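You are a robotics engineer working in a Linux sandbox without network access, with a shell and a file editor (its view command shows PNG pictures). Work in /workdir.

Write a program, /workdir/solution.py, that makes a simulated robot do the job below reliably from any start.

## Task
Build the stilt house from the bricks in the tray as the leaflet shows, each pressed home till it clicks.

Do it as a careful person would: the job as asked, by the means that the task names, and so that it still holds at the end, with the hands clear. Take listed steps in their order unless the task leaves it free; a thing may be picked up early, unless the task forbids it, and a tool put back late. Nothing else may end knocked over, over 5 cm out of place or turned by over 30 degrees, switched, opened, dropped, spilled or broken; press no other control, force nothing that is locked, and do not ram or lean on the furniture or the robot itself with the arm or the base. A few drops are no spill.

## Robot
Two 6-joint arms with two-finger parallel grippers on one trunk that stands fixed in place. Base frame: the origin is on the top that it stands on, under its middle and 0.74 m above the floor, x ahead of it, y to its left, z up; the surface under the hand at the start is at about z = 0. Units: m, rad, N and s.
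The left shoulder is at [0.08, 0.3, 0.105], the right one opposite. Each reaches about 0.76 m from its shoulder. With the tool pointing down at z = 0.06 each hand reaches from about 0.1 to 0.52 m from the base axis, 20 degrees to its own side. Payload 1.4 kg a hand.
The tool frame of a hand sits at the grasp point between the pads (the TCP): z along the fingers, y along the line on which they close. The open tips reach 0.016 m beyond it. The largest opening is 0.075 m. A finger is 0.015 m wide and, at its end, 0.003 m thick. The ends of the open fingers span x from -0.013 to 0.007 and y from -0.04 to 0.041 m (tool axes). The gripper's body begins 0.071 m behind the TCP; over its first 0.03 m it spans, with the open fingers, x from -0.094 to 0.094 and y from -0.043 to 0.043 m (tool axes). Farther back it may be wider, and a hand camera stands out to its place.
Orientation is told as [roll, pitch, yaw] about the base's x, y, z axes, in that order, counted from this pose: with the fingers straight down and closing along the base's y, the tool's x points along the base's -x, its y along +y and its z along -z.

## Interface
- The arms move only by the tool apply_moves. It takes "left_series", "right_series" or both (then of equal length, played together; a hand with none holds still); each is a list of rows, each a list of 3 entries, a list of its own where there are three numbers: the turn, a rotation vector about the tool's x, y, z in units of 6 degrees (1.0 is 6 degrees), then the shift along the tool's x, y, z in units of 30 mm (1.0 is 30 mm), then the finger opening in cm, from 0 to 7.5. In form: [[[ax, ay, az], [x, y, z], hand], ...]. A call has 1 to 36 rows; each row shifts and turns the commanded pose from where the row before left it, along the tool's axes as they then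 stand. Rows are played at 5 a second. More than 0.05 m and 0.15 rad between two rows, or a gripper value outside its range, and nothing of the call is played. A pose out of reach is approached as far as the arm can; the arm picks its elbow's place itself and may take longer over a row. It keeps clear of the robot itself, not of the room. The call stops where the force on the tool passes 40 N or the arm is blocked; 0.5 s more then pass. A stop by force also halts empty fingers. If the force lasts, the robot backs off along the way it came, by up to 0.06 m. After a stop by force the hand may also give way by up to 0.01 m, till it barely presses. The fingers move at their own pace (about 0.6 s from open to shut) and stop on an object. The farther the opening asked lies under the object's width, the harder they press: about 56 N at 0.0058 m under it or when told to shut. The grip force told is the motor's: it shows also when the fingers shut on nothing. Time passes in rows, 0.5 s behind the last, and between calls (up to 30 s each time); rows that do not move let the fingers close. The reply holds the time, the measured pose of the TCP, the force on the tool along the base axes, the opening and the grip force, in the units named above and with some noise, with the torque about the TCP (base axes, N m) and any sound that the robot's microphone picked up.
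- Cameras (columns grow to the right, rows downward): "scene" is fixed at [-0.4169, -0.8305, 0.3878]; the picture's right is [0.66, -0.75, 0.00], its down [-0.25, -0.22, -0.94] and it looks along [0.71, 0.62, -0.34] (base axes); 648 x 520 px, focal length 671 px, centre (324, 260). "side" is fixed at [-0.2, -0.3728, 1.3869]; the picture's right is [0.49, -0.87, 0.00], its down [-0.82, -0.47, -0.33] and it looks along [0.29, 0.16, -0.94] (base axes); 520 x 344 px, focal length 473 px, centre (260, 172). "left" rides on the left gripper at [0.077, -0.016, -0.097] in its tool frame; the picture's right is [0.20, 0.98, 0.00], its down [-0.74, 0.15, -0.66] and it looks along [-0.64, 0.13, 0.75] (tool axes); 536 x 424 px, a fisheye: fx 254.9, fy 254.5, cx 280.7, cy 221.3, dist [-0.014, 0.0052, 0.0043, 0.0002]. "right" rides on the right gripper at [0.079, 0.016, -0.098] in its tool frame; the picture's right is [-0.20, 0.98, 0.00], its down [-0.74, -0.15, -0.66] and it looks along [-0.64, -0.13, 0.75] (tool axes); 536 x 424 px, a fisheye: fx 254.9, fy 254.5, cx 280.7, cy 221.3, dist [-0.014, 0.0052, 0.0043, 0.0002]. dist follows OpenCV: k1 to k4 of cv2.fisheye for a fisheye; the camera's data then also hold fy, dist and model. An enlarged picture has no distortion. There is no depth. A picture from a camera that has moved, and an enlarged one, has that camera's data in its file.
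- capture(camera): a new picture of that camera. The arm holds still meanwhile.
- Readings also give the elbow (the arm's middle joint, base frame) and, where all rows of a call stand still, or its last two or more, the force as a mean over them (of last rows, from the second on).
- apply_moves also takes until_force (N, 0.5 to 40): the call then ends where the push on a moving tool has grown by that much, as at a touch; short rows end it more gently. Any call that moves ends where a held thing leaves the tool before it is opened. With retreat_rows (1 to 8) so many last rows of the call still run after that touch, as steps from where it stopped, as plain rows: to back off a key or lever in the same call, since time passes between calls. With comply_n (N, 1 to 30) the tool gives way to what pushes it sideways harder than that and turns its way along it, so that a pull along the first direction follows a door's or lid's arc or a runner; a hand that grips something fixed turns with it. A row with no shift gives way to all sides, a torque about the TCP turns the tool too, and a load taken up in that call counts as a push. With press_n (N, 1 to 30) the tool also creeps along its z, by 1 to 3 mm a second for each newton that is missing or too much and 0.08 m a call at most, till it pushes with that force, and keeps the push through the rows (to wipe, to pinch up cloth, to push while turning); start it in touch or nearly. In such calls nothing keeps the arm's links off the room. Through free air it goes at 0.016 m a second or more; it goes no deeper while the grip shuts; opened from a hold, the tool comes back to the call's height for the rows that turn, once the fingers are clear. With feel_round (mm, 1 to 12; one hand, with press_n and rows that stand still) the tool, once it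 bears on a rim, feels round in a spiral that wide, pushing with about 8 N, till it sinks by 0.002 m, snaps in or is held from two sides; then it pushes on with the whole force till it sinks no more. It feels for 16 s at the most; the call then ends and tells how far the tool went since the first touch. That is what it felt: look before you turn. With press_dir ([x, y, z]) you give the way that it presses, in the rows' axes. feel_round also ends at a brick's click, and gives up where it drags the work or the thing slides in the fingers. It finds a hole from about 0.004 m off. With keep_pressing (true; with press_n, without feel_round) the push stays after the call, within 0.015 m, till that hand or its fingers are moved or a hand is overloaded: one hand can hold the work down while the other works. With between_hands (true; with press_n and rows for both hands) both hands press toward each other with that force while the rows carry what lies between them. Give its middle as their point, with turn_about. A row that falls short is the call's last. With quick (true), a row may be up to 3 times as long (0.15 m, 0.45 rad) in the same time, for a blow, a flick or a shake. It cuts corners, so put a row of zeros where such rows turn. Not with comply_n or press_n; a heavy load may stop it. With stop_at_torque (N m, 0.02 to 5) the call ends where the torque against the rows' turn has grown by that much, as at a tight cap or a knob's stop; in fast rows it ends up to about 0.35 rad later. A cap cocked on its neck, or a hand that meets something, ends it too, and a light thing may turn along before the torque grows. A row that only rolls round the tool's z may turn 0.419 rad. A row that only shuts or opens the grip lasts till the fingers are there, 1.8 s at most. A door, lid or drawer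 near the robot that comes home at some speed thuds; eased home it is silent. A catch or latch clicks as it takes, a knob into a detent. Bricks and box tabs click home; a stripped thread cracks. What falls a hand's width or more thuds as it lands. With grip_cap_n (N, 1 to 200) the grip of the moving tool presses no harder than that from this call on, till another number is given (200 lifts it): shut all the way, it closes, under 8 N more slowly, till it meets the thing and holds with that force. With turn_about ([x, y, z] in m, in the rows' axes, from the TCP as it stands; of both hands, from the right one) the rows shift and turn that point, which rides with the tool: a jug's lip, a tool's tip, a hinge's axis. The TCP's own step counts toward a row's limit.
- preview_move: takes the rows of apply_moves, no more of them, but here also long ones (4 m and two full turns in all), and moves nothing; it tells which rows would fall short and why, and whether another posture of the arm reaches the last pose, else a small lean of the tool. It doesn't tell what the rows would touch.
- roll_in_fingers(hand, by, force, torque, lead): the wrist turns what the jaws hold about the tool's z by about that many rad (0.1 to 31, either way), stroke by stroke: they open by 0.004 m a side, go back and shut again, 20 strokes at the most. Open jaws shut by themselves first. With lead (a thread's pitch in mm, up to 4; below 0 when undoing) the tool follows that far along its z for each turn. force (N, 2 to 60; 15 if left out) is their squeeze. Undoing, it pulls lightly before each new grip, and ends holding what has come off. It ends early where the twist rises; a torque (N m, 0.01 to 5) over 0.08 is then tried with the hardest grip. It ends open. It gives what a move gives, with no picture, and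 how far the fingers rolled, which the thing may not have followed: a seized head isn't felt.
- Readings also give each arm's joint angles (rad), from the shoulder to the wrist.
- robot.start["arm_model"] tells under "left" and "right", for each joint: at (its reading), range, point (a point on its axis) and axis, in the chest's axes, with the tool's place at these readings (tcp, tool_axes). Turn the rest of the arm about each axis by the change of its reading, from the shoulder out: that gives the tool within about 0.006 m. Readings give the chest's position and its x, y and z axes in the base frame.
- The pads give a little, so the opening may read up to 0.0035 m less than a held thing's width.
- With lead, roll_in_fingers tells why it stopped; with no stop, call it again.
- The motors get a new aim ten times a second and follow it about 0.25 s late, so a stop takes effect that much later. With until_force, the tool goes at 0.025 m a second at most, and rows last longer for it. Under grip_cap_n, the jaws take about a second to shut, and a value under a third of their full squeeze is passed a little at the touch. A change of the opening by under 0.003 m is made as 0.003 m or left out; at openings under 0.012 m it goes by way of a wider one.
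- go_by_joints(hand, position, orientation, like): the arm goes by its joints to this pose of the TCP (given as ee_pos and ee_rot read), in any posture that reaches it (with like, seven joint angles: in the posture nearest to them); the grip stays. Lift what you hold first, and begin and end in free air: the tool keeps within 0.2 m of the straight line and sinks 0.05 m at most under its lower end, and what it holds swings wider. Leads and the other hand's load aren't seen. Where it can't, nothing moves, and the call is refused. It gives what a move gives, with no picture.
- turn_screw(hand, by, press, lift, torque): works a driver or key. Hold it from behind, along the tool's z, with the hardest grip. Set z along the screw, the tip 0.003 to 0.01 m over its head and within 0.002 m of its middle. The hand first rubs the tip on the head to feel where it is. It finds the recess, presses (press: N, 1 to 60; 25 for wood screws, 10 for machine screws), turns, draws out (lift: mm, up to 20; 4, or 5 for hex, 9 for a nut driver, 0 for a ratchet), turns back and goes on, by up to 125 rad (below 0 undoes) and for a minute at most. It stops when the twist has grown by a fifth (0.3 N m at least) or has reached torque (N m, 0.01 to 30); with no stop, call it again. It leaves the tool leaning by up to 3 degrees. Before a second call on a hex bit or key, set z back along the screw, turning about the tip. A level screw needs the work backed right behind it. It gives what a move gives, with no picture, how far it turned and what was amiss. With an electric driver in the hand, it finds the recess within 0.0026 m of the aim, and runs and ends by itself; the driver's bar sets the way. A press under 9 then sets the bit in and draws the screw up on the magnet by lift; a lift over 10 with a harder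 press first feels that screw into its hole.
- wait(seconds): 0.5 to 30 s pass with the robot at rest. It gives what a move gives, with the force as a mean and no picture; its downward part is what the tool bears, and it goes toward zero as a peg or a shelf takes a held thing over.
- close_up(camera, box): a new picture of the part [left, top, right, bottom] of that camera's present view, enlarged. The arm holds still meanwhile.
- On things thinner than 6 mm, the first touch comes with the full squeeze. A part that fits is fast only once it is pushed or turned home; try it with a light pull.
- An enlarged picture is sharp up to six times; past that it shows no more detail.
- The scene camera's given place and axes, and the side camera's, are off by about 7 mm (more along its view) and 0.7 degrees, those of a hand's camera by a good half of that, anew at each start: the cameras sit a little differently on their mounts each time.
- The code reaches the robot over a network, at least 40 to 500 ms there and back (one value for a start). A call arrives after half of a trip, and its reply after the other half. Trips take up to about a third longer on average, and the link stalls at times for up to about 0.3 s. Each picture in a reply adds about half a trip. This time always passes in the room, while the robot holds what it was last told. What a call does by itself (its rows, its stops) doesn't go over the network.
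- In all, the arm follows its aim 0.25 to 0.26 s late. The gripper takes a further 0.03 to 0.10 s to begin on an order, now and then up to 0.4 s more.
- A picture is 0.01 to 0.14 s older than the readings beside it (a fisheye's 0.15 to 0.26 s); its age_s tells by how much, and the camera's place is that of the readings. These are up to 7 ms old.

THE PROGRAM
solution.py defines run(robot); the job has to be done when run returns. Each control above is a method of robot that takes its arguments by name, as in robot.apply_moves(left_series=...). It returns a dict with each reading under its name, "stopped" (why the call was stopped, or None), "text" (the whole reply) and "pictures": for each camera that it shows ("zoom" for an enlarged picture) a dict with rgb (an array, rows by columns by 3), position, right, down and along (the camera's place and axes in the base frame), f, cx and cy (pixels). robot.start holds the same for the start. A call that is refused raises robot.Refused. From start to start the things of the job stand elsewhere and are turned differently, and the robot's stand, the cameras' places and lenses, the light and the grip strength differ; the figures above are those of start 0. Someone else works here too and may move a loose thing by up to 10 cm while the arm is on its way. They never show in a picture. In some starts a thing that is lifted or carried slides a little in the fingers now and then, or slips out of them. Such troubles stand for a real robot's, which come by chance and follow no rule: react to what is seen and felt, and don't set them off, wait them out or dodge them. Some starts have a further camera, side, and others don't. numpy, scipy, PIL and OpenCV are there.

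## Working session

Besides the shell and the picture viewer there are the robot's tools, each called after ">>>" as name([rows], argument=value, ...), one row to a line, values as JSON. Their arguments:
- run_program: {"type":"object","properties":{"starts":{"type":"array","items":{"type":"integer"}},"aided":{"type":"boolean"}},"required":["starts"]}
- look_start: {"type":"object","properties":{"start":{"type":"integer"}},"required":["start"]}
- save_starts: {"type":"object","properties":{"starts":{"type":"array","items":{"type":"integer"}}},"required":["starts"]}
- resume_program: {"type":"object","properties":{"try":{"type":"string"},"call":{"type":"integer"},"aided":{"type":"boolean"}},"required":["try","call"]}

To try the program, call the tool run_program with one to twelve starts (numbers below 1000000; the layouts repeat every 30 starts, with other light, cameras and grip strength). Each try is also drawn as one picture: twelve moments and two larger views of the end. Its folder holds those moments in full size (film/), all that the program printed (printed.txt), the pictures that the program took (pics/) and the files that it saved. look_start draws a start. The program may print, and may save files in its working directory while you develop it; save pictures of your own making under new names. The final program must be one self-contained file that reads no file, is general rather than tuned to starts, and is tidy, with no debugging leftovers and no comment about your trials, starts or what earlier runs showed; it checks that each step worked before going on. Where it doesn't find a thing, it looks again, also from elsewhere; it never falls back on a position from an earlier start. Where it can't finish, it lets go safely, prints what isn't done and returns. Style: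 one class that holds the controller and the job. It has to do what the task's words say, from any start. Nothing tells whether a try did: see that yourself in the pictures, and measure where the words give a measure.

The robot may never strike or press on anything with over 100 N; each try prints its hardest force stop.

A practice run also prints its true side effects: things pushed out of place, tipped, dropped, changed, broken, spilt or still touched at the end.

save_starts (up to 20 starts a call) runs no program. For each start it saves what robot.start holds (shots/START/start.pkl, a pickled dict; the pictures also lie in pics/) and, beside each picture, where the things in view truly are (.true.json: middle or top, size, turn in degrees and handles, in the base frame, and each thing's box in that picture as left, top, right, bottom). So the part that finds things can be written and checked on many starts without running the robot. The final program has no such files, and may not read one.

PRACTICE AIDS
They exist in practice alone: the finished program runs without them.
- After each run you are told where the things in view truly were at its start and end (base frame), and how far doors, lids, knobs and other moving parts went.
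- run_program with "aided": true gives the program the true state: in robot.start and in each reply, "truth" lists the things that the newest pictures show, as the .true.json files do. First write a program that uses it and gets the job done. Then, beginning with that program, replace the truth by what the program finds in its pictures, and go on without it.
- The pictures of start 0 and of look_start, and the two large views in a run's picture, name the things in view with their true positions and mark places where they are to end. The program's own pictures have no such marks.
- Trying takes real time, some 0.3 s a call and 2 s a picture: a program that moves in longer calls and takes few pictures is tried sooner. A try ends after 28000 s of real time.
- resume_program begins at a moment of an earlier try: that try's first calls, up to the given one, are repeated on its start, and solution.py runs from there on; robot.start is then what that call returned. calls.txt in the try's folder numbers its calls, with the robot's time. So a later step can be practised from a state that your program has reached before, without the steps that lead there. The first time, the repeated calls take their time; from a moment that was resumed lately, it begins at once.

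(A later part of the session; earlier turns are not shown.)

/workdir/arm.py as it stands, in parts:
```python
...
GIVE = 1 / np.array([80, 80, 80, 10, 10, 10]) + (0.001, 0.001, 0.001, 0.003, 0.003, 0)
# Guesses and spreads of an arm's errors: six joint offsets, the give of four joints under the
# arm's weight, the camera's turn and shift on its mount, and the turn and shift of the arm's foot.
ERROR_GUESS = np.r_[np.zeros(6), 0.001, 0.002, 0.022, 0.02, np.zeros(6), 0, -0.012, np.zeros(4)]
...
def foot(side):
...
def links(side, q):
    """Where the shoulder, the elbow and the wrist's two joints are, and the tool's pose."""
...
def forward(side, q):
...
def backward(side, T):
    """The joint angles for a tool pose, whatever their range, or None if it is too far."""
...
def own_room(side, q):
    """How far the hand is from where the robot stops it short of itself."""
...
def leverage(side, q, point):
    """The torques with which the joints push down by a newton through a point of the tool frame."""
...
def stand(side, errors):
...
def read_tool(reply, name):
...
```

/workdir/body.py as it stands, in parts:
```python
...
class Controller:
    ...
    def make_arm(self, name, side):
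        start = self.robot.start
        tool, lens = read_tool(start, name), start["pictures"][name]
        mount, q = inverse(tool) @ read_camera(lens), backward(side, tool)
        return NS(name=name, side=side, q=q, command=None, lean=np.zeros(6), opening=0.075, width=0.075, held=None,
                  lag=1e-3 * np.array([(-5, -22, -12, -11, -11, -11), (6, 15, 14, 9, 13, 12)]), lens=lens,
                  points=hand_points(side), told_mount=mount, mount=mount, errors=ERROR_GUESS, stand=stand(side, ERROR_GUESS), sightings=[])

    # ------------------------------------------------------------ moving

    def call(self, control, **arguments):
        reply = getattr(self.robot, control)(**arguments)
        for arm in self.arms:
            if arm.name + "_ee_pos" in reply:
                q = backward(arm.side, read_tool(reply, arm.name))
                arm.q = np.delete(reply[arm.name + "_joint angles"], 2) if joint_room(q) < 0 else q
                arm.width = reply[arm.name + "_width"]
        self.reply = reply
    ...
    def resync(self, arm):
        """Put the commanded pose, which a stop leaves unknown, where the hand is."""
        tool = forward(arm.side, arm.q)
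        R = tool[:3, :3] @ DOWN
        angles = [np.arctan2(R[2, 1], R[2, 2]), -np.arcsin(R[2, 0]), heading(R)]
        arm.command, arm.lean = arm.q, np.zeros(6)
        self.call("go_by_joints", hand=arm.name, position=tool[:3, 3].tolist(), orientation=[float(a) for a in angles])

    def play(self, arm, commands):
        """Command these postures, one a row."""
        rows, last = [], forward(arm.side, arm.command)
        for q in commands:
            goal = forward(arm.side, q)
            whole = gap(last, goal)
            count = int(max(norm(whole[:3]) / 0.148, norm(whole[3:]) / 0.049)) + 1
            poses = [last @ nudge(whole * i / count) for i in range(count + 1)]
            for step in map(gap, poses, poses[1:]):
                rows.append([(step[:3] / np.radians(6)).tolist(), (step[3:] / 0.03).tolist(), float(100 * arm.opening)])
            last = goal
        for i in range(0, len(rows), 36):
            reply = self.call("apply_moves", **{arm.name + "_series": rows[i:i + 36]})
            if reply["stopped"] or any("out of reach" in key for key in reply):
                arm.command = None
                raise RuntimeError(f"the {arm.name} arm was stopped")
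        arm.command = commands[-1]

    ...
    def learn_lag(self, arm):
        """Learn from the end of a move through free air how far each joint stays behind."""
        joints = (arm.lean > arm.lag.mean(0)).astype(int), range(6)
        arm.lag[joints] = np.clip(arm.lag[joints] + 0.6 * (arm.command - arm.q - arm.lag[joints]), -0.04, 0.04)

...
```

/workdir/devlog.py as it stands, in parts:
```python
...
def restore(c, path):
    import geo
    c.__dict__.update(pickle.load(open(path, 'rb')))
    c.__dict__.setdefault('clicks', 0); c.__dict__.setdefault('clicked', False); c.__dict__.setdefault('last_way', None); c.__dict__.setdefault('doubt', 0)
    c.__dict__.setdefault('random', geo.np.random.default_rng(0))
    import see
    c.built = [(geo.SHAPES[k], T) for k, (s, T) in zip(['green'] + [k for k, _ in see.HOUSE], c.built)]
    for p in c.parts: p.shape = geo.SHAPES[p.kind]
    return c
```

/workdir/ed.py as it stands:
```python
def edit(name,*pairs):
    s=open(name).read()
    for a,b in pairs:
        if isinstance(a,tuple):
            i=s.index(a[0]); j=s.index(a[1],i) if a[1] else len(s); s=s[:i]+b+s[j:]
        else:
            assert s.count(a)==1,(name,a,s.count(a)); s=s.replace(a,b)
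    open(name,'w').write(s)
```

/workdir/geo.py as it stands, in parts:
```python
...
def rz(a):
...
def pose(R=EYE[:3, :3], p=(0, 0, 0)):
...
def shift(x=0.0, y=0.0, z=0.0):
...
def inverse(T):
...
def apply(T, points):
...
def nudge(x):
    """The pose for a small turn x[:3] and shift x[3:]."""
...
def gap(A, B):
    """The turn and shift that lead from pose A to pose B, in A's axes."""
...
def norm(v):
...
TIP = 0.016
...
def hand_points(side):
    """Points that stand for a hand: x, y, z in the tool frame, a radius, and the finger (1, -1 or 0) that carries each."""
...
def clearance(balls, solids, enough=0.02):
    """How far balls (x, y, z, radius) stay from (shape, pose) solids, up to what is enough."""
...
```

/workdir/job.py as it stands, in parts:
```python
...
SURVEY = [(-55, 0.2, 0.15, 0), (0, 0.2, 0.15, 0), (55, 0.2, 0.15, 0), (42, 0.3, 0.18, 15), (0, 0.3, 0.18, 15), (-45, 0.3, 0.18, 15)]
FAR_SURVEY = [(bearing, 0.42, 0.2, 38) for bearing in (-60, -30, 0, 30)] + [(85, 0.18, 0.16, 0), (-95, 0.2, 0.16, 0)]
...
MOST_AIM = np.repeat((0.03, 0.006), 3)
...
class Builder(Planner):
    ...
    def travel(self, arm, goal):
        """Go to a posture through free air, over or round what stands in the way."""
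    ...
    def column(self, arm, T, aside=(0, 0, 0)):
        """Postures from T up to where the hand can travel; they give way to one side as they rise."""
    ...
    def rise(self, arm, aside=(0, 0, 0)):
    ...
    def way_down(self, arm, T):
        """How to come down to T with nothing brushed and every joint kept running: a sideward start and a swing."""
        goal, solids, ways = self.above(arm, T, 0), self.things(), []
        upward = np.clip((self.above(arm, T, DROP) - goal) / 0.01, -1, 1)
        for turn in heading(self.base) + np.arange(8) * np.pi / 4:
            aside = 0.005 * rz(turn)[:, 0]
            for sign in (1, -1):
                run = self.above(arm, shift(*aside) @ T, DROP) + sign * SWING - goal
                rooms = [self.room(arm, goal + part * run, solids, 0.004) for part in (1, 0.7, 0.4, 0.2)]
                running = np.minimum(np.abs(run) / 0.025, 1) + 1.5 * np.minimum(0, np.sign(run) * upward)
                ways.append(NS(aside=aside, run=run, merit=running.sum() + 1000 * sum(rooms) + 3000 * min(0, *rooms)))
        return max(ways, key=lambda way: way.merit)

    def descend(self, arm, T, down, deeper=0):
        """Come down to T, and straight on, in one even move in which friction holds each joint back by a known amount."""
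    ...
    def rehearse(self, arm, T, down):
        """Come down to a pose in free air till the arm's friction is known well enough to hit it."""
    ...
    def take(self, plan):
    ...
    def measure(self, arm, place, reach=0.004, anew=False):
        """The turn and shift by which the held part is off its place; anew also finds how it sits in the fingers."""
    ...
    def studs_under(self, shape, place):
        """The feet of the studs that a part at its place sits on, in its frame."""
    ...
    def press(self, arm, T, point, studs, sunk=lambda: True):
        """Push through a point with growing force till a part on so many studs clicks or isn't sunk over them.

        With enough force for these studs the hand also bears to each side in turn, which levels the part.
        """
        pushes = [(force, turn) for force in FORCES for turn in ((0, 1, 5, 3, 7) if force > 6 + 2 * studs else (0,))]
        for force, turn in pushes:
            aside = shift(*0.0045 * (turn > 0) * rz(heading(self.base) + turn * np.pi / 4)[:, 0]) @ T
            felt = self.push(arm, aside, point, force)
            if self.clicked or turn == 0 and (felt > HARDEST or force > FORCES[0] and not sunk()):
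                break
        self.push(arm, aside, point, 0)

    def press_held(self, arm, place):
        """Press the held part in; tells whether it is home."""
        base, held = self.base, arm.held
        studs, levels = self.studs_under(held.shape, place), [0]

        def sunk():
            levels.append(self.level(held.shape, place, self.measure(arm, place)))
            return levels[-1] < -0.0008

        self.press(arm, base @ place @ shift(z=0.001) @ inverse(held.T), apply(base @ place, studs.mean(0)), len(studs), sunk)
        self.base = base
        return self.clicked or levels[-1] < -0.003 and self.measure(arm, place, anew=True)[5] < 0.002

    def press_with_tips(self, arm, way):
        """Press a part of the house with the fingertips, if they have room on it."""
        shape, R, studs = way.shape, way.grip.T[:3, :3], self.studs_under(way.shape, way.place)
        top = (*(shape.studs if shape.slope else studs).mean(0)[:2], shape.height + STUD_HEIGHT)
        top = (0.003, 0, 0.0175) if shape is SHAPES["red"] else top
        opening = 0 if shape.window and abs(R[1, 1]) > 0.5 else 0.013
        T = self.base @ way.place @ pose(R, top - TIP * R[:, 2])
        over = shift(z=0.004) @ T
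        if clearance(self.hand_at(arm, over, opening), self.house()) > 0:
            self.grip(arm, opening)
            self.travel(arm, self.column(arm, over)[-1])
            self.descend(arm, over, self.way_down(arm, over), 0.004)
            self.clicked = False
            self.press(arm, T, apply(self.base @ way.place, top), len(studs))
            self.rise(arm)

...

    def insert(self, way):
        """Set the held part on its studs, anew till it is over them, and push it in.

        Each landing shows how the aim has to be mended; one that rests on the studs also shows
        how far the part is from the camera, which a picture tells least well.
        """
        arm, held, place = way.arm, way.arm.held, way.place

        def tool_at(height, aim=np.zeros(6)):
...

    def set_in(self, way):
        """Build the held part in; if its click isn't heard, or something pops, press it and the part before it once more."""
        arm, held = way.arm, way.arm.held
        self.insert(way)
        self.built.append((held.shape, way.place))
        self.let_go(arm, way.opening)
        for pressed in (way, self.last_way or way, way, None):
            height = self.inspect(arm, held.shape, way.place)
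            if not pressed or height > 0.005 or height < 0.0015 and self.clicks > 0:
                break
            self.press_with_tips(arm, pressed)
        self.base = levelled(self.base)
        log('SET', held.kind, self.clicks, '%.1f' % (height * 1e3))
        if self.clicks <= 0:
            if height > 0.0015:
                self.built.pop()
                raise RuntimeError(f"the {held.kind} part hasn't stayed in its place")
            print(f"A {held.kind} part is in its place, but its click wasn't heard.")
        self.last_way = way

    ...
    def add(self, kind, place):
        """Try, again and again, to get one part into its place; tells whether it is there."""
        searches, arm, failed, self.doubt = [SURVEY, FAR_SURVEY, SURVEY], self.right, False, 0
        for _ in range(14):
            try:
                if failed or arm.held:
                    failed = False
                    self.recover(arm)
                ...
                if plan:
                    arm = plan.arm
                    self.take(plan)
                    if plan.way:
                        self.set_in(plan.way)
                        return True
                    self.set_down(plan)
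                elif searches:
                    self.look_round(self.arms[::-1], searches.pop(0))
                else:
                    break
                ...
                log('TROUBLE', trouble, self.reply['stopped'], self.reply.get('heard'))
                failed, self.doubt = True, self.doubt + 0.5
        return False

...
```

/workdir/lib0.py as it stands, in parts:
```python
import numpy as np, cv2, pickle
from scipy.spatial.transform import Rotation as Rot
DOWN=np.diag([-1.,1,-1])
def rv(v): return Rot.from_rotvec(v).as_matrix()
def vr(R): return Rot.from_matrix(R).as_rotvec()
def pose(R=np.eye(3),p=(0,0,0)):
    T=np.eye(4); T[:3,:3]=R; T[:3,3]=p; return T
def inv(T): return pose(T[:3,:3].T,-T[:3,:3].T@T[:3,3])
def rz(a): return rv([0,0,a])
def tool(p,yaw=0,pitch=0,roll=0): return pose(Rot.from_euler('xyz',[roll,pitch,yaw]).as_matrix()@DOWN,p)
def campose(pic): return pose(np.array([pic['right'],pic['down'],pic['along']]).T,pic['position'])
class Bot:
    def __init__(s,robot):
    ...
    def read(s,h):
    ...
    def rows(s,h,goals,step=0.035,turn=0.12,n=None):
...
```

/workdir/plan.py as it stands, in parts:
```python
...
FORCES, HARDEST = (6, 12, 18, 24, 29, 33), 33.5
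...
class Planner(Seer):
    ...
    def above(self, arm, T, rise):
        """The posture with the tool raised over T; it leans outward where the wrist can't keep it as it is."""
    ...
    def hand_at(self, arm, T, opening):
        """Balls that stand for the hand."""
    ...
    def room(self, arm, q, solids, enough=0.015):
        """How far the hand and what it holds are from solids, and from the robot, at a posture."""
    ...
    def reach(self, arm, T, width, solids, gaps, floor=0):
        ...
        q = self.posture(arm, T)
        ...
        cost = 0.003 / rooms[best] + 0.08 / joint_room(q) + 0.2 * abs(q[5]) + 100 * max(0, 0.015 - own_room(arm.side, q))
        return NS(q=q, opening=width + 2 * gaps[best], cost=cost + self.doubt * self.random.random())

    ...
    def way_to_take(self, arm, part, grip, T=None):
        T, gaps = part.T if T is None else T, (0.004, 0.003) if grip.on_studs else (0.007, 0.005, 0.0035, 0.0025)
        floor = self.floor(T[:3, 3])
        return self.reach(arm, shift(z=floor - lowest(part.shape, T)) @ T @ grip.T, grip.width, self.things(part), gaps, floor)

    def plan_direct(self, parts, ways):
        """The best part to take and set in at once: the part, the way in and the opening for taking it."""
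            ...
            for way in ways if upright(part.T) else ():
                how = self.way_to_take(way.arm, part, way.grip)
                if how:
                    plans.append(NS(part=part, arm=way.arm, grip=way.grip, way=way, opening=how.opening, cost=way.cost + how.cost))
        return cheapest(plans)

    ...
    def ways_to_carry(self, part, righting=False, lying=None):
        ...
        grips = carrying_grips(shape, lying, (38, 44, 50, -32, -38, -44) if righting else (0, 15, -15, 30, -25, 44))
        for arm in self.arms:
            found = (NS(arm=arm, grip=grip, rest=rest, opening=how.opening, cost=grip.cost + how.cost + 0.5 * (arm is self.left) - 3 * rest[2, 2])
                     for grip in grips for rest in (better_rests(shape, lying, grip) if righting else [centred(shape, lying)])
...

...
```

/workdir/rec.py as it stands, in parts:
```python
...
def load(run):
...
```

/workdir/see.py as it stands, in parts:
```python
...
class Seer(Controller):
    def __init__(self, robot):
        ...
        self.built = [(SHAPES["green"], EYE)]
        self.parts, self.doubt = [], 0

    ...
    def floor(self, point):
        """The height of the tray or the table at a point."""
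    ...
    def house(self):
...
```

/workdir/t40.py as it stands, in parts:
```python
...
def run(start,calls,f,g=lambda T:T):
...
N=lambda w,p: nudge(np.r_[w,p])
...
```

```bash
cd /workdir && python3 - <<'E'
import re
s=open('t40.py').read()
i=s.index("H={"); j=s.index("R=[load")
s=s[:i]+'''from scipy.spatial.transform import Rotation as Ro
def eul(order,k,deg=False): return (lambda T,w,p:T@pose(Ro.from_euler(order,Ro.from_rotvec(w).as_euler(order,deg).round(k),deg).as_matrix(),p.round(4)),)
H={'p4':(lambda T,w,p:T@N(w,p.round(4)),),
 'w4':(lambda T,w,p:T@N(w.round(4),p.round(4)),),
 'w3':(lambda T,w,p:T@N(w.round(3),p.round(4)),),
 'deg2':(lambda T,w,p:T@N(np.radians(np.degrees(w).round(2)),p.round(4)),),
 'deg1':(lambda T,w,p:T@N(np.radians(np.degrees(w).round(1)),p.round(4)),),
 'xyz4':eul('xyz',4),'xyz3':eul('xyz',3),'XYZ4':eul('XYZ',4),'XYZ3':eul('XYZ',3),
 'quat4':(lambda T,w,p:T@pose(Ro.from_quat(Ro.from_rotvec(w).as_quat().round(4)).as_matrix(),p.round(4)),),
 }
'''+s[j:]
open('t40.py','w').write(s)
E
python3 t40.py 027_start142 019_start106 027_start145
```

```text
p4         [13.5  8.3  3.1  0.9  0.9  4.4] [ 8.1 12.2  2.7  1.5  0.3  4.5] [ 3.2 10.8  3.4  1.7  0.6  4. ]
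w4         [14.5  8.8  2.9  1.   0.9  4.4] [ 8.8 12.7  4.6  1.3  0.3  4.6] [ 2.4 11.3  5.5  2.   0.6  4. ]
w3         [16.6 34.5 15.4  1.9  1.5  4.5] [14.8 18.2 16.8  2.9  1.5  4.8] [34.8 21.1 18.   5.3  1.6  4. ]
deg2       [6.3 8.7 2.7 1.1 1.4 3.7] [ 6.8 11.1  3.1  1.5  0.4  4.6] [ 2.1 10.7  2.3  1.2  0.6  3.9]
deg1       [125.6  71.8 123.7  15.2   9.4   8.6] [44.3 30.6 20.7  5.8  4.7  4.2] [67.1 80.3 53.1  7.   3.  20.2]
xyz4       [14.2  9.2  6.3  1.3  0.9  4.5] [ 7.8 11.9  3.1  1.5  0.3  4.6] [ 3.1 10.9  4.8  1.6  0.7  3.8]
xyz3       [15.  33.3 36.6  2.5  1.3  4.1] [ 8.9 18.9 20.3  2.7  1.5  5.2] [32.2 19.6 26.1  4.8  1.6  5. ]
XYZ4       [14.2  9.5  4.3  1.   0.9  4.4] [ 8.2 11.9  4.   1.5  0.3  4.6] [ 3.5 11.   5.4  2.   0.6  4.2]
XYZ3       [15.7 35.9  9.9  2.   1.5  3.9] [13.7 20.4 24.2  4.3  1.2  3.8] [26.1 21.7 24.2  4.7  2.2  4.5]
quat4      [6.6 8.4 2.5 1.  1.2 3.7] [ 8.  12.5  4.2  1.1  0.4  4.7] [ 4.4 14.5  5.8  1.3  0.7  4. ]
```

```bash
cd /workdir && python3 - <<'E'
s=open('t40.py').read()
s=s[:s.index("R=[load")]+'''
for n in sys.argv[1:]:
    start,calls=load(n); o=run(start,calls,*H['deg2']); print(n)
    for a in range(0,int(o[-1,0])-50,150): print(a,np.median(o[(o[:,0]>a)&(o[:,0]<a+150),1:],0))
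'''
open('t41.py','w').write(s)
E
python3 t41.py 027_start142 019_start106 027_start145
```

```text
027_start142
0 [-1.5 -4.6  4.7  0.3 -0.   0.4]
150 [  8.2 -10.   -2.    1.4   1.9   3.7]
300 [  7.  -13.1  -3.9   1.3   1.7   3.5]
450 [  8.5 -13.7  -3.1   1.6   2.1   3.3]
600 [ 10.  -11.4  -4.2   1.2   2.6   2.6]
750 [ 3.8  0.2 -1.9  0.5  0.9 -1.7]
900 [-2.1  0.8 -1.4 -0.5  0.7 -0.9]
1050 [  7.2 -10.9  -2.2   1.3   1.7   4.4]
1200 [ 4.8 -2.  -1.4  1.   0.8  2.3]
1350 [ 5.2 11.  -1.3 -0.3  0.9 -5.2]
1500 [ 7.2  6.4  2.  -1.1  0.5 -5.6]
1650 [ 2.6  3.5  0.3 -1.4  0.9 -5.5]
019_start106
0 [ 0.  -6.3  1.  -0.4 -0.   0.3]
150 [ -7.7 -16.2  -4.1   2.    0.2   6.9]
300 [ -3.3 -15.9  -0.2   2.    0.4   7.2]
450 [ 14.9 -13.    3.7   2.3   0.4   6.7]
600 [ 9.2 -9.2  3.8  2.2  0.6  6.1]
750 [  3.1 -13.3   3.1   0.8   0.4   1.4]
900 [-0.8 -3.9 -0.3  0.3 -0.2 -0.2]
1050 [ -1.6 -12.2   0.1   1.2   0.    1. ]
1200 [-4.8  8.6 -4.1  0.  -0.2 -3. ]
1350 [-6.9 -0.7 -4.7  1.6  0.6 -4.8]
027_start145
0 [ 2.1 -4.8  1.4 -0.1  0.3  1.1]
150 [-2.9 -1.7  0.  -0.   0.5 -3.8]
300 [-1.5 -8.3  1.4 -0.1 -0.  -1. ]
450 [-1.6 -1.8 -1.9 -0.  -0.1  0.9]
600 [-0.3  5.4  2.5  1.4  0.3  0.4]
750 [0.7 3.6 3.7 1.4 0.5 0.1]
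900 [ 0.4  5.3  4.7  0.2  0.5 -0.8]
1050 [-2.2 -1.1  0.4  0.  -0.8 -2.5]
1200 [-0.6 -0.7  1.4 -0.9  0.  -5.4]
1350 [ -0.3 -20.    2.5   1.9   0.3   1. ]
1500 [ -1.5 -23.1  -0.8   2.8  -0.8   8.1]
1650 [ -1.6 -24.1   0.7   1.7  -1.7   9. ]
1800 [ 4.6 -0.1  3.3 -0.2  0.2 -5. ]
1950 [-3.  -5.4  0.8  0.3  0.   1.3]
2100 [-3.1  1.3  2.9 -1.3  0.4 -0.6]
```

```bash
cd /workdir && cat > t42.py <<'E'
from rec import *; import sys,glob,os,re
np.set_printoptions(precision=0,suppress=True,linewidth=200)
def feats(side,q):
    j,T=links(side,q); pts=[np.linspace(j[i],j[i+1],12) for i in range(3)]+[np.linspace(j[3],apply(T,(-.044,0,-.08)),6)]
    out=[]
    for p in pts:
        d=np.hypot(p[:,0]+.017,p[:,1]); k=d.argmin(); out+=[d[k],p[k,2]]
    return np.r_[out,own_room(side,q)]*1e3
good=[]
for d in sorted(glob.glob('runs/0[12][0-9]_*')):
    n=os.path.basename(d)
    if n[:3] not in('017','019','027'): continue
    start,calls=load(n)
    for name,side in(('right',1),('left',-1)):
        T=read_tool(start,name)
        for i,(c,k,r) in enumerate(calls):
            if not isinstance(r,dict): continue
            if c=='go_by_joints' and k['hand']==name: o=k['orientation']; T=pose(rz(o[2])@ry(o[1])@rx(o[0])@DOWN,k['position'])
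            elif c=='apply_moves' and name+'_series' in k:
                bad=[r[a] for a in r if 'out of reach' in a]; row=int(re.findall(r'row (\d+)',bad[0])[0]) if bad else 99
                for m,(w,p,g) in enumerate(k[name+'_series']):
                    T=T@nudge(np.r_[np.radians((6*np.array(w)).round(2)),(.03*np.array(p)).round(4)])
                    if m+1==row:
                        q=backward(side,T)
                        if q is not None and 'body' in bad[0]: print(n,i+1,name,T[:3,3]*1e3,feats(side,q),bad[0][-32:])
                        break
                    if m%3==0 and abs(T[1,3])<.25 and T[0,3]<.2:
                        q=backward(side,T)
                        if q is not None: good.append(np.r_[T[:3,3]*1e3,feats(side,q)])
good=np.array(good)
for c in(3,5,7,9):
    print('least',c); print(good[np.argsort(good[:,c])[[0,3,10,30]]])
E
python3 t42.py 2>&1 | awk 'NR<=200' | cut -c1-170 | uniq -w 12 | head -50; python3 t42.py | grep 027_start147; tail -3 runs/019_start106/log.txt; grep -n "STEP" runs/017_start100/log.txt | tail -2
```

```text
017_start104 777 right [ 239. -213.   18.] [307. 105. 306. 298. 323. 257. 333. 188.  -6.]  short by 0.005 m and 0.017 rad)
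017_start105 673 right [ 227. -237.    1.] [307. 105. 305. 294. 323. 244. 330. 173. -11.]  short by 0.008 m and 0.035 rad)
019_start113 592 right [183. 169.  61.] [104. 270.  72. 264. 186. 171. 186. 171. -11.]  short by 0.011 m and 0.017 rad)
027_start147 924 right [ 65. 143.  56.] [150. 308. 111. 304. 187. 296. 188. 136.  18.] y; short by 0.005 m and 0.0 rad)
least 3
[[ 45. 153.  43.  93. 273.  42. 277. 173. 283. 174. 209. -11.]
 [ 45. 155.  76. 102. 284.  42. 296. 163. 317. 167. 243.   2.]
 [183. 168. 107. 104. 270.  72. 276. 186. 218. 186. 218. -12.]
 [ 54. 149.  81. 119. 300.  53. 310. 153. 323. 162. 250.   2.]]
least 5
[[ 40. 161. 102. 112. 296.  39. 317. 148. 343. 158. 269.  17.]
 [ 42. 157.  87. 101. 284.  41. 300. 161. 328. 166. 254.   7.]
 [ 59. 145.  63. 126. 308.  46. 306. 143. 304. 145. 230.  14.]
 [ 61. 147.  77. 128. 309.  50. 313. 143. 318. 147. 244.  18.]]
least 7
[[  92.  101.   76.  176.  340.   65.  324.  109.  314.  116.  241.   10.]
 [  98.   98.  121.  180.  342.   69.  354.  109.  360.  116.  287.   24.]
 [ 190.  -83.  116.  202.  351.   89.  327.  113.  318.  117.  244.   53.]
 [  75. -116.  155.  291.  105.  121.  392.  121.  392.  121.  232.   34.]]
least 9
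[[  68.  108.  162.  291.  105.  115.  405.  112.  331.  109.  245.   33.]
 [ 189.  -86.   79.  198.  349.   88.  298.  109.  279.  115.  206.   49.]
 [  73.  115.  165.  291.  105.  118.  406.  117.  332.  117.  332.   41.]
 [  75. -116.  155.  291.  105.  121.  392.  121.  392.  121.  232.   34.]]
027_start147 924 right [ 65. 143.  56.] [150. 308. 111. 304. 187. 296. 188. 136.  18.] y; short by 0.005 m and 0.0 rad)
027_start147 941 right [ 61. 145.  52.] [121. 302.  49. 298. 150. 293. 151. 219.   8.] ; short by 0.02 m and 0.035 rad)
027_start147 959 right [ 60. 144.  39.] [118. 301.  47. 291. 150. 279. 150. 205.   6.]  short by 0.012 m and 0.017 rad)
027_start147 977 right [ 62. 143.  23.] [129. 302.  76. 287. 164. 268. 156. 111.   3.]  short by 0.017 m and 0.035 rad)
027_start147 995 right [ 59. 137.   6.] [138. 297. 105. 278. 186. 172. 183.  86.  12.] y; short by 0.005 m and 0.0 rad)
027_start147 1012 right [ 62. 145.  54.] [138. 310.  78. 305. 159. 300. 156. 142.  11.]  short by 0.019 m and 0.035 rad)
1517 2220 144    inspect 0.52 0.40 [-1.88 -5.    1.77  0.04  0.2  -0.57] house [-35.88  -2.96   1.43   0.12]
1517 2220 144 SET blue ['click'] -0.0005693869109310743
1518 2228 144 END
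309: 557  737  40 STEP 14
323: 582  774  42 STEP 15
```

```bash
cd /workdir && python3 - <<'E'
s=open('t42.py').read()
i=s.index('def feats'); j=s.index('good=[]')
s=s[:i]+'''def feats(side,q):
    joints, tool = links(side, q)
    balls = apply(tool, [(-0.037, 0, -0.045), (0.084, 0.018 * side, -0.108)])
    rooms = [norm((joints[2] - foot(-side))[:2]) - 0.135]
    for start, run, radius in ((foot(side), (0, 0, 0.05), 0.077), (foot(-side), (0, 0, 0.05), 0.085),
                               (joints[0], joints[1] - joints[0], 0.04), ((-0.017, 0, 0), (0, 0, 0.1), 0.054)):
        along = np.clip((balls - start) @ run / np.dot(run, run), 0, 1)
        rooms.extend(norm(balls - start - np.outer(along, run)) - radius - (0.07, 0.016))
    return np.r_[rooms,tool[:3,0]]*1e3
'''+s[j:]
s=s.replace("for c in(3,5,7,9)","for c in(3,6,7,10,11)").replace("[0,3,10,30]","[0,3,10]")
open('t42.py','w').write(s)
E
python3 t42.py 2>&1 | cut -c1-170 | tail -28
```

```text
019_start113 592 right [183. 169.  61.] [-11. 329. 401.  -7. 144. 210. 218.  99. 205. 816.  -3. 578.]  short by 0.011 m and 0.017 rad)
019_start113 606 right [179. 173.  64.] [-13. 332. 404. -11. 141. 209. 217.  99. 204. 814.   2. 581.] y; short by 0.008 m and 0.0 rad)
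027_start147 924 right [ 65. 143.  56.] [  35.  298.  395.   18.   90.  218.  274.   59.  110. -996.   90.   12.] y; short by 0.005 m and 0.0 rad)
027_start147 941 right [ 61. 145.  52.] [ 25. 304. 349.   8. 126. 216. 230.  29. 140. 997. -74. -12.] ; short by 0.02 m and 0.035 rad)
027_start147 959 right [ 60. 144.  39.] [ 25. 303. 345.   6. 120. 222. 233.  28. 134. 997. -77.   6.]  short by 0.012 m and 0.017 rad)
027_start147 977 right [ 62. 143.  23.] [  20.  300.  342.    3.  118.  229.  258.   31.  149.  969.  -77. -236.]  short by 0.017 m and 0.035 rad)
027_start147 995 right [ 59. 137.   6.] [  24.  292.  385.   12.   69.  231.  284.   53.   97. -997.   70.   -8.] y; short by 0.005 m and 0.0 rad)
027_start147 1012 right [ 62. 145.  54.] [  27.  303.  347.   11.  128.  221.  253.   32.  153.  964.  -65. -256.]  short by 0.019 m and 0.035 rad)
least 3
[[181. 164.  95. -13. 328. 412.   6. 166. 186. 210.  95. 219. 826.  12. 564.]
 [179. 177.  92. -12. 338. 413.  -6. 160. 198. 213. 102. 216. 816. -17. 578.]
 [188. 162. 110.  -6. 330. 409.  16. 187. 187. 207. 101. 226. 837. -66. 543.]]
least 6
[[  54.  145.   45.   10.  323.  289.  -12.  156.  216.  164.   49.   75.  720. -693.  -43.]
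 [  61.  135.   46.   24.  317.  258.   -9.  178.  233.  164.   49.   45.  449. -886. -117.]
 [  70.  139.   57.   46.  320.  248.   -5.  185.  253.  180.   60.   19.   60. -965. -255.]]
least 7
[[  59.  138.   21.   23.  292.  388.   12.   74.  224.  279.   54.  100. -997.   70.   -8.]
 [  59.  138.   22.   24.  292.  388.   12.   75.  223.  278.   54.   99. -998.   69.   -5.]
 [  63.  133.   40.   31.  290.  384.   20.   87.  216.  268.   54.   98. -998.   50.   31.]]
least 10
[[  -4. -112.   60.  290.   43.  196.  270.  322.   52.  198.    6.   54. -980.  200.  -20.]
 [  92.   97.   47.   68.  263.  277.   42.  195.  234.  219.    6.  119.  927. -376.   13.]
 [  -3. -116.   57.  284.   41.  194.  272.  320.   50.  198.    8.   51. -977.  203.  -58.]]
least 11
[[  66.  126.   46.   44.  309.  239.   -1.  191.  250.  174.   48.   15.  128. -972. -197.]
 [  70.  139.   57.   46.  320.  248.   -5.  185.  253.  180.   60.   19.   60. -965. -255.]
 [  73.  140.   87.   55.  324.  254.   10.  195.  247.  173.   66.   37.   43. -954. -298.]]
```

```bash
cd /workdir
python3 - <<'E'
from ed import edit
edit('arm.py',
("(foot(-side), (0, 0, 0.05), 0.085)","(foot(-side), (0, 0, 0.05), 0.105)"),
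("# Guesses and spreads of an arm's errors","""# By how much friction keeps each joint behind its command, running down and running up.
LAG = 1e-3 * np.array([(-5, -22, -12, -11, -11, -11), (6, 15, 14, 9, 13, 12)])
# The finest turn and shift that a row can ask for.
GRAIN = np.repeat((np.radians(0.01), 1e-4), 3)
# Guesses and spreads of an arm's errors"""))
edit('body.py',
(("        return NS(name=name, side=side, q=q, command=None","\n    # ------------------------------------------------------------ moving"),
"""        return NS(name=name, side=side, q=q, command=None, commanded=tool, lag=LAG.copy(), lean=np.zeros(6),
                  opening=0.075, width=0.075, held=None, lens=lens, points=hand_points(side), told_mount=mount, mount=mount,
                  errors=ERROR_GUESS, stand=stand(side, ERROR_GUESS), sightings=[])
"""),
("arm.command, arm.lean = arm.q, np.zeros(6)","arm.command, arm.commanded, arm.lean = arm.q, tool, np.zeros(6)"),
(("        rows, last = [], forward(arm.side, arm.command)","        for i in range(0, len(rows), 36)"),
"""        rows = []
        for q in commands:
            start = arm.commanded
            whole = gap(start, forward(arm.side, q))
            count = int(max(norm(whole[:3]) / 0.148, norm(whole[3:]) / 0.049)) + 1
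            for part in np.arange(1, count + 1) / count:
                step = np.round(gap(arm.commanded, start @ nudge(whole * part)) / GRAIN) * GRAIN
                rows.append([(step[:3] / np.radians(6)).tolist(), (step[3:] / 0.03).tolist(), float(100 * arm.opening)])
                arm.commanded = arm.commanded @ nudge(step)
"""),
("        arm.lag[joints] = np.clip(arm.lag[joints] + 0.6 * (arm.command - arm.q - arm.lag[joints]), -0.04, 0.04)",
"""        arm.lag[joints] += 0.6 * (arm.command - arm.q - arm.lag[joints])
        arm.lag = np.clip(arm.lag, LAG - 0.018, LAG + 0.018)"""))
edit('see.py',("self.parts, self.doubt = [], 0","self.parts, self.mishaps = [], []"))
edit('plan.py',
("cost=cost + self.doubt * self.random.random())","cost=cost + 0.5 * len(self.mishaps) * self.random.random())"),
("""        floor = self.floor(T[:3, 3])
""","""        floor = self.floor(T[:3, 3])
        if sum(name == arm.name and norm(point - T[:3, 3]) < 0.02 for name, point in self.mishaps) > 1:
            return None
"""))
edit('job.py',
("""                rooms = [self.room(arm, goal + part * run, solids, 0.004) for part in (1, 0.7, 0.4, 0.2)]
""","""                rooms = [self.room(arm, goal + part * run, solids, 0.004) for part in (1, 0.7, 0.4, 0.2)] + [beside]
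"""),
("""            aside = 0.005 * rz(turn)[:, 0]
""","""            aside = 0.005 * rz(turn)[:, 0]
            beside = self.room(arm, self.above(arm, shift(*aside) @ T, 0.003), solids, 0.004)
"""),
(("    def press_held(","    def press_with_tips("),'''    def press_held(self, arm, place):
        """Press the held part in; tells whether it is home, and whether it has been pressed hard."""
        base, held = self.base, arm.held
        studs, levels = self.studs_under(held.shape, place), [0]

        def sunk():
            levels.append(self.level(held.shape, place, self.measure(arm, place)))
            return levels[-1] < -0.0008

        self.press(arm, base @ place @ shift(z=0.001) @ inverse(held.T), apply(base @ place, studs.mean(0)), len(studs), sunk)
        self.base = base
        home = self.clicked or levels[-1] < -0.003 and self.measure(arm, place, anew=True)[5] < 0.002
        return home, min(levels) < -0.0008

'''),
(("    def insert(","    def set_in("),'''    def tool_for(self, way, height, aim=np.zeros(6)):
        """The tool's pose with the held part at a height over its place."""
        return self.base @ way.place @ shift(z=height) @ nudge(aim) @ inverse(way.arm.held.T)

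    def seat(self, way, down):
        """Set the held part lightly on its studs, anew till it sinks over them, and push it in; tells whether it is home.

        Each landing shows how the aim has to be mended. The first is made beside the place: resting
        on the studs, the part shows how far it is from the camera, which a picture tells least well.
        """
        arm, held, place = way.arm, way.arm.held, way.place
        soft, span = leverage(arm.side, arm.q, (0, 0, TIP)) ** 2 @ GIVE, norm(held.shape.studs).max()
        aim, weight = np.zeros(6), 4
        for tries in range(12):
            beside = np.r_[0, 0, 0, down.aside @ (self.base @ place)[:3, :3]] * (tries == 0)
            self.descend(arm, self.tool_for(way, 0.005, aim + beside), down, 0.0006 + weight * soft)
            landed = gap(self.base @ place, self.tool(arm) @ held.T) - beside
            off = self.measure(arm, place)
            level, miss = self.level(held.shape, place, off), norm(off[3:5]) + abs(off[2]) * span
            if abs(level) > 0.0042:
                return self.clicked
            aim = np.clip(aim - max(0.4, 0.9 - 0.2 * tries) * landed * (0, 0, 1, 1, 1, 0), -MOST_AIM, MOST_AIM)
            if self.clicked or tries and (level < -0.00055 and miss < 0.0022 or level < 0.001 and miss < 0.0006):
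                home, pressed_hard = self.press_held(arm, place)
                if home or pressed_hard:
                    return home
            elif tries and level > 0.0006:
                weight = min(weight + 1, 7)
            else:
                step = -(0.5 if tries else 1) * level / (self.tool(arm)[2, :3] @ held.ray)
                held.T, held.farther = shift(*held.ray * step) @ held.T, held.farther + step
        return False

    def insert(self, way):
        arm, held = way.arm, way.arm.held
        down = self.way_down(arm, self.tool_for(way, 0.005))
        self.travel(arm, self.column(arm, self.tool_for(way, 0.005), down.aside)[-1])
        self.clicks, self.clicked = 0, False
        for _ in range(4):
            self.measure(arm, way.place, 0.012, anew=True)
            hands = [self.hand_at(arm, self.tool_for(way, 0), width) for width in (held.width, way.opening)]
            if clearance(np.vstack(hands), self.house()) < -0.0008:
                raise RuntimeError(f"the {held.kind} part sits badly in the fingers")
            self.rehearse(arm, self.tool_for(way, 0.009), down)
            self.measure(arm, way.place)
            if self.seat(way, down):
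                return
            self.rise(arm, down.aside)
        raise RuntimeError(f"the {held.kind} part doesn't go in")

'''),
("searches, arm, failed, self.doubt = [SURVEY, FAR_SURVEY, SURVEY], self.right, False, 0","searches, arm, failed, self.mishaps = [SURVEY, FAR_SURVEY, SURVEY], self.right, False, []"),
("""        for _ in range(14):
            try:
""","""        for _ in range(14):
            point = np.zeros(3)
            try:
"""),
("""                    arm = plan.arm
""","""                    arm, point = plan.arm, plan.part.T[:3, 3]
"""),
("""                    self.take(plan)
""","""                    self.take(plan)
                    point = np.zeros(3)
"""),
("""                elif searches:
""","""                elif searches:
                    self.mishaps = []
"""),
("                failed, self.doubt = True, self.doubt + 0.5","                failed = True\n                self.mishaps.append((arm.name, point))"))
edit('devlog.py',("c.__dict__.setdefault('doubt', 0)","c.__dict__.setdefault('mishaps', [])"))
edit('dev.py',("            s.n+=1\n","            s.n+=1\n            if s.n>1350: raise KeyboardInterrupt('too many calls')\n"))
E
grep -n "doubt" *.py; cat t18.py
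```

```text
from plan import *; from lay import layout; from dbg import truth_pose
import pickle,time,sys
np.set_printoptions(precision=2,suppress=True,linewidth=200)
def world(n,C=Planner):
    c=C(NS(start=pickle.load(open(f'shots/{n}/start.pkl','rb')))); L=layout(n)
    for t in L:
        k=t['name'].split()[0]
        if k=='green': c.base=truth_pose(t)
        else:
            S=SHAPES[k]; T=truth_pose(t)
            if t['tilt']>5: T=pose(rz(np.radians(t['yaw'])),(*t['centre'][:2],0))@S.rests[2]
            c.parts.append(NS(kind=k,shape=S,T=T,score=1))
    P=np.vstack([apply(T,s.corners) for s,T in c.loose()+c.house() if T[2,3]>.002 and T[2,2]>.9]); Q=np.vstack([apply(T,s.corners) for s,T in c.loose() if T[2,3]<.002]+[np.array([[9,9,9.]])])
    a=np.radians(45 if n==24 else 0); R=rz(a); l=P@R; q=Q@R; best=None
    for x in np.arange(l[:,0].max()-TRAY_HALF[0]+.003,l[:,0].min()+TRAY_HALF[0],.002):
        for y in np.arange(l[:,1].max()-TRAY_HALF[1]+.003,l[:,1].min()+TRAY_HALF[1],.002):
            m=min((TRAY_HALF-np.abs(l[:,:2]-(x,y))).min(),(np.abs(q[:,:2]-(x,y))-TRAY_HALF).max(1).min())
            if best is None or m>best[0]: best=(m,x,y)
    c.tray=pose(R)@shift(*best[1:]); c.margin=best[0]; return c
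if __name__=='__main__':
  for n in map(int,sys.argv[1:]):
    c=world(n); t=time.process_time(); c.choose_front(); out=[]
    for kind,place in HOUSE:
        for _ in range(6):
            m=c.plan_step(kind,place) or c.plan_clearing(kind,place)
            if not m: out.append(kind.upper()+'!'); break
            if m.way: out.append('%s%s %.1f'%(kind[:3],'L'*(m.arm is c.left),m.cost)); c.parts=[p for p in c.parts if p is not m.part]; break
            out.append(m.arm.name[0].upper()+('' if m.part.kind==kind else '('+m.part.kind+')')+('>' if upright(m.part.T) else '^%.2f'%m.spot[2,2])); m.part.T=settled(m.part.shape,m.spot)
        c.built.append((SHAPES[kind],place))
    print(n,'%.0fs m%.0f f%.0f'%(time.process_time()-t,c.margin*1e3,np.degrees(heading(c.base))),' '.join(out),flush=True)
```

```bash
cd /workdir && python3 - <<'E'
from ed import edit
edit('see.py',("self.parts, self.mishaps = [], []","self.parts, self.tried, self.doubt = [], [], 0"))
edit('plan.py',
("cost=cost + 0.5 * len(self.mishaps) * self.random.random())","cost=cost + self.doubt * self.random.random())"),
("""        if sum(name == arm.name and norm(point - T[:3, 3]) < 0.02 for name, point in self.mishaps) > 1:
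            return None
""",""),
("    def plan_direct(",'''    def arms_for(self, part):
        """The arms that haven't yet tried twice to take a part where it lies."""
        names = [name for name, point in self.tried if norm(point - part.T[:3, 3]) < 0.02]
        return [arm for arm in self.arms if names.count(arm.name) < 2]

    def plan_direct('''),
("""                how = self.way_to_take(way.arm, part, way.grip)
                if how:
                    plans.append(NS(part=part, arm=way.arm""","""                how = any(arm is way.arm for arm in self.arms_for(part)) and self.way_to_take(way.arm, part, way.grip)
                if how:
                    plans.append(NS(part=part, arm=way.arm"""),
("""        for arm in self.arms:
            found = (""","""        for arm in self.arms_for(part):
            found = ("""))
edit('job.py',
("searches, arm, failed, self.mishaps = [SURVEY, FAR_SURVEY, SURVEY], self.right, False, []","searches, arm, failed = [SURVEY, FAR_SURVEY, SURVEY], self.right, False\n        self.tried, self.doubt = [], 0"),
("""            point = np.zeros(3)
            try:
""","""            try:
"""),
("""                    arm, point = plan.arm, plan.part.T[:3, 3]
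""","""                    arm = plan.arm
                    self.tried.append((arm.name, plan.part.T[:3, 3]))
"""),
("""                    point = np.zeros(3)
""",""),
("self.mishaps = []","self.tried = []"),
("                failed = True\n                self.mishaps.append((arm.name, point))","                failed, self.doubt = True, self.doubt + 0.5"),
("force > FORCES[0] and not sunk()","force > 2 * studs and not sunk()"),
(("    def press_held(","    def press_with_tips("),'''    def press_held(self, arm, place, level):
        """Press the held part in from this level; tells whether it is home, and whether it has sunk at all."""
        base, held = self.base, arm.held
        studs, levels, low = self.studs_under(held.shape, place), [1.0], max(-0.0008, level - 0.001)

        def sunk():
            levels.append(self.level(held.shape, place, self.measure(arm, place)))
            return levels[-1] < low

        self.press(arm, base @ place @ shift(z=0.001) @ inverse(held.T), apply(base @ place, studs.mean(0)), len(studs), sunk)
        self.base = base
        home = self.clicked or levels[-1] < -0.003 and self.measure(arm, place, anew=True)[5] < 0.002
        return home, min(levels) < low

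'''),
(("        aim, weight = np.zeros(6), 4","    def insert("),'''        aim, high = np.zeros(6), 0
        for tries in range(12):
            beside = np.r_[0, 0, 0, down.aside @ (self.base @ place)[:3, :3]] * (tries == 0)
            self.descend(arm, self.tool_for(way, 0.005, aim + beside), down, 0.0006 + (4 + high) * soft)
            landed = gap(self.base @ place, self.tool(arm) @ held.T) - beside
            off = self.measure(arm, place)
            level, miss = self.level(held.shape, place, off), norm(off[3:5]) + abs(off[2]) * span
            aim = np.clip(aim - max(0.4, 0.9 - 0.2 * tries) * landed * (0, 0, 1, 1, 1, 0), -MOST_AIM, MOST_AIM)
            if self.clicked or tries and (level < -0.00055 and miss < 0.0018 or level < 0.0012 and miss < 0.0006):
                home, sunk = self.press_held(arm, place, level)
                if home or sunk:
                    return home
            elif abs(level) > 0.0042 or high > 2:
                break
            elif tries and level > 0.0006:
                high += 1
            else:
                step = -(0.5 if tries else 1) * level / (self.tool(arm)[2, :3] @ held.ray)
                held.T, held.farther, high = shift(*held.ray * step) @ held.T, held.farther + step, 0
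        return False

'''))
edit('devlog.py',("c.__dict__.setdefault('mishaps', [])","c.__dict__.setdefault('doubt', 0); c.__dict__.setdefault('tried', [])"))
E
python3 -c "import job" && (timeout 560 python3 t18.py 0 1 2 3 4 5 6 7 8 9 10 11 12 13 14 > p1.txt & timeout 560 python3 t18.py 15 16 17 18 19 20 21 22 23 25 26 27 28 29 > p2.txt; wait); cat p1.txt p2.txt | sed 's/ [0-9]\.[0-9]//g'
```

```text
0 5s m14 f-13 bro bro bro bro bei R> bei whi whi yel L> yel red red bla R> gre blu
1 3s m13 f-120 bro bro bro bro bei bei whi whi yel R> yel red red bla gre blu
2 5s m12 f-2 bro bro bro bro bei R> bei whi whi yel yel red red bla R> gre blu
3 5s m6 f-106 bro bro bro L> bro bei L> bei whi whi yel L> yel red R> red bla gre blu
4 4s m15 f5 bro bro bro bro bei bei whi R> whi yel yel red red bla R> gre 16.0 blu
5 5s m17 f-17 bro bro bro bro bei bei whi R> whi yel L> yel red red bla gre blu
6 6s m7 f-102 bro bro bro L> bro bei L> bei whi whi L> yel L> yel red red bla R> gre blu
7 5s m9 f-160 bro bro bro bro bei R> bei whi L> whi yel yel red red bla gre blu
8 4s m15 f-19 bro bro bro bro bei bei whi whi yel yel red L> red bla gre blu
9 4s m9 f-157 bro bro bro bro bei bei whi whi yel yel red red bla gre blu
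10 5s m11 f-48 bro bro bro bro bei L> bei whi whi yel yel red red bla gre blu
11 5s m7 f-121 bro bro bro L> bro bei L> bei whi whi yel L> yel red red bla gre blu
12 5s m12 f-3 bro bro bro bro bei R> bei whi whi yel yel red red bla R> gre blu
13 6s m11 f-131 bro bro bro bro bei L> bei whi whi L> yel L> yel red red bla gre blu
14 6s m5 f-146 bro bro bro bro bei L> bei whi whi yel L> yel red R> red bla R> gre blu
15 6s m7 f12 bro bro bro bro bei R> bei whi whi yel L> yel red red bla R> gre blu
16 7s m5 f-166 bro bro bro L> bro bei R> bei whi whi yel yel red red bla R> gre L> blu
17 7s m9 f-147 bro bro bro bro bei L> bei whi whi yel L> yel red red bla R> gre L> blu
18 5s m15 f-126 bro bro bro bro bei L> bei whi whi yel L> yel red red bla gre blu
19 5s m13 f-160 bro bro bro bro bei bei whi whi yel L^0.98 yel red red bla R> gre blu
20 6s m7 f-0 bro bro bro bro bei L> bei whi L> whi yel yel red red bla gre L> blu
21 5s m6 f-1 bro bro bro bro bei R> bei whi whi yel L> yel red red bla gre blu
22 5s m6 f-9 bro bro bro bro bei R> bei whi whi yel L> yel red red bla R> gre blu
23 5s m4 f-95 bro bro bro R> bro bei L> bei whi whi yel L> yel red red bla R> gre blu
25 6s m15 f-12 bro bro bro bro bei bei R> whi R> whi yel yel red red bla R> gre blu
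26 6s m6 f-22 bro bro bro bro bei L> bei whi L> whi yel L> yel red R> red R> bla gre blu
27 9s m7 f-115 bro bro bro L> bro bei L> bei whi L> whi L> yel L> yel R> red L> red bla R> gre L> blu
28 5s m13 f-143 bro bro bro bro bei L> bei whi whi yel L> yel red red bla gre blu
29 3s m10 f-18 bro bro bro bro bei L> bei whi whi yel yel red red bla gre blu
```

```bash
cd /workdir && python3 -c "import job" && cmp solution.py devrun.py && sed -n '/def press(/,/def press_with_tips/p;/def tool_for/,/def set_in/p' job.py && sed -n '/def play/,/def follow/p' body.py
```

```text
    def press(self, arm, T, point, studs, sunk=lambda: True):
        """Push through a point with growing force till a part on so many studs clicks or isn't sunk over them.

        With enough force for these studs the hand also bears to each side in turn, which levels the part.
        """
        pushes = [(force, turn) for force in FORCES for turn in ((0, 1, 5, 3, 7) if force > 6 + 2 * studs else (0,))]
        for force, turn in pushes:
            aside = shift(*0.0045 * (turn > 0) * rz(heading(self.base) + turn * np.pi / 4)[:, 0]) @ T
            felt = self.push(arm, aside, point, force)
            if self.clicked or turn == 0 and (felt > HARDEST or force > 2 * studs and not sunk()):
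                break
        self.push(arm, aside, point, 0)

    def press_held(self, arm, place, level):
        """Press the held part in from this level; tells whether it is home, and whether it has sunk at all."""
        base, held = self.base, arm.held
        studs, levels, low = self.studs_under(held.shape, place), [1.0], max(-0.0008, level - 0.001)

        def sunk():
            levels.append(self.level(held.shape, place, self.measure(arm, place)))
            return levels[-1] < low

        self.press(arm, base @ place @ shift(z=0.001) @ inverse(held.T), apply(base @ place, studs.mean(0)), len(studs), sunk)
        self.base = base
        home = self.clicked or levels[-1] < -0.003 and self.measure(arm, place, anew=True)[5] < 0.002
        return home, min(levels) < low

    def press_with_tips(self, arm, way):
    def tool_for(self, way, height, aim=np.zeros(6)):
        """The tool's pose with the held part at a height over its place."""
        return self.base @ way.place @ shift(z=height) @ nudge(aim) @ inverse(way.arm.held.T)

    def seat(self, way, down):
        """Set the held part lightly on its studs, anew till it sinks over them, and push it in; tells whether it is home.

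        Each landing shows how the aim has to be mended. The first is made beside the place: resting
        on the studs, the part shows how far it is from the camera, which a picture tells least well.
        """
        arm, held, place = way.arm, way.arm.held, way.place
        soft, span = leverage(arm.side, arm.q, (0, 0, TIP)) ** 2 @ GIVE, norm(held.shape.studs).max()
        aim, high = np.zeros(6), 0
        for tries in range(12):
            beside = np.r_[0, 0, 0, down.aside @ (self.base @ place)[:3, :3]] * (tries == 0)
            self.descend(arm, self.tool_for(way, 0.005, aim + beside), down, 0.0006 + (4 + high) * soft)
            landed = gap(self.base @ place, self.tool(arm) @ held.T) - beside
            off = self.measure(arm, place)
            level, miss = self.level(held.shape, place, off), norm(off[3:5]) + abs(off[2]) * span
            aim = np.clip(aim - max(0.4, 0.9 - 0.2 * tries) * landed * (0, 0, 1, 1, 1, 0), -MOST_AIM, MOST_AIM)
            if self.clicked or tries and (level < -0.00055 and miss < 0.0018 or level < 0.0012 and miss < 0.0006):
                home, sunk = self.press_held(arm, place, level)
                if home or sunk:
                    return home
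            elif abs(level) > 0.0042 or high > 2:
                break
            elif tries and level > 0.0006:
                high += 1
            else:
                step = -(0.5 if tries else 1) * level / (self.tool(arm)[2, :3] @ held.ray)
                held.T, held.farther, high = shift(*held.ray * step) @ held.T, held.farther + step, 0
        return False

    def insert(self, way):
        arm, held = way.arm, way.arm.held
        down = self.way_down(arm, self.tool_for(way, 0.005))
        self.travel(arm, self.column(arm, self.tool_for(way, 0.005), down.aside)[-1])
        self.clicks, self.clicked = 0, False
        for _ in range(4):
            self.measure(arm, way.place, 0.012, anew=True)
            hands = [self.hand_at(arm, self.tool_for(way, 0), width) for width in (held.width, way.opening)]
            if clearance(np.vstack(hands), self.house()) < -0.0008:
                raise RuntimeError(f"the {held.kind} part sits badly in the fingers")
            self.rehearse(arm, self.tool_for(way, 0.009), down)
            self.measure(arm, way.place)
            if self.seat(way, down):
                return
            self.rise(arm, down.aside)
        raise RuntimeError(f"the {held.kind} part doesn't go in")

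    def set_in(self, way):
    def play(self, arm, commands):
        """Command these postures, one a row."""
        rows = []
        for q in commands:
            start = arm.commanded
            whole = gap(start, forward(arm.side, q))
            count = int(max(norm(whole[:3]) / 0.148, norm(whole[3:]) / 0.049)) + 1
            for part in np.arange(1, count + 1) / count:
                step = np.round(gap(arm.commanded, start @ nudge(whole * part)) / GRAIN) * GRAIN
                rows.append([(step[:3] / np.radians(6)).tolist(), (step[3:] / 0.03).tolist(), float(100 * arm.opening)])
                arm.commanded = arm.commanded @ nudge(step)
        for i in range(0, len(rows), 36):
            reply = self.call("apply_moves", **{arm.name + "_series": rows[i:i + 36]})
            if reply["stopped"] or any("out of reach" in key for key in reply):
                arm.command = None
                raise RuntimeError(f"the {arm.name} arm was stopped")
        arm.command = commands[-1]

    def follow(self, arm, ways, pace=1.0, hold=0, then=()):
```

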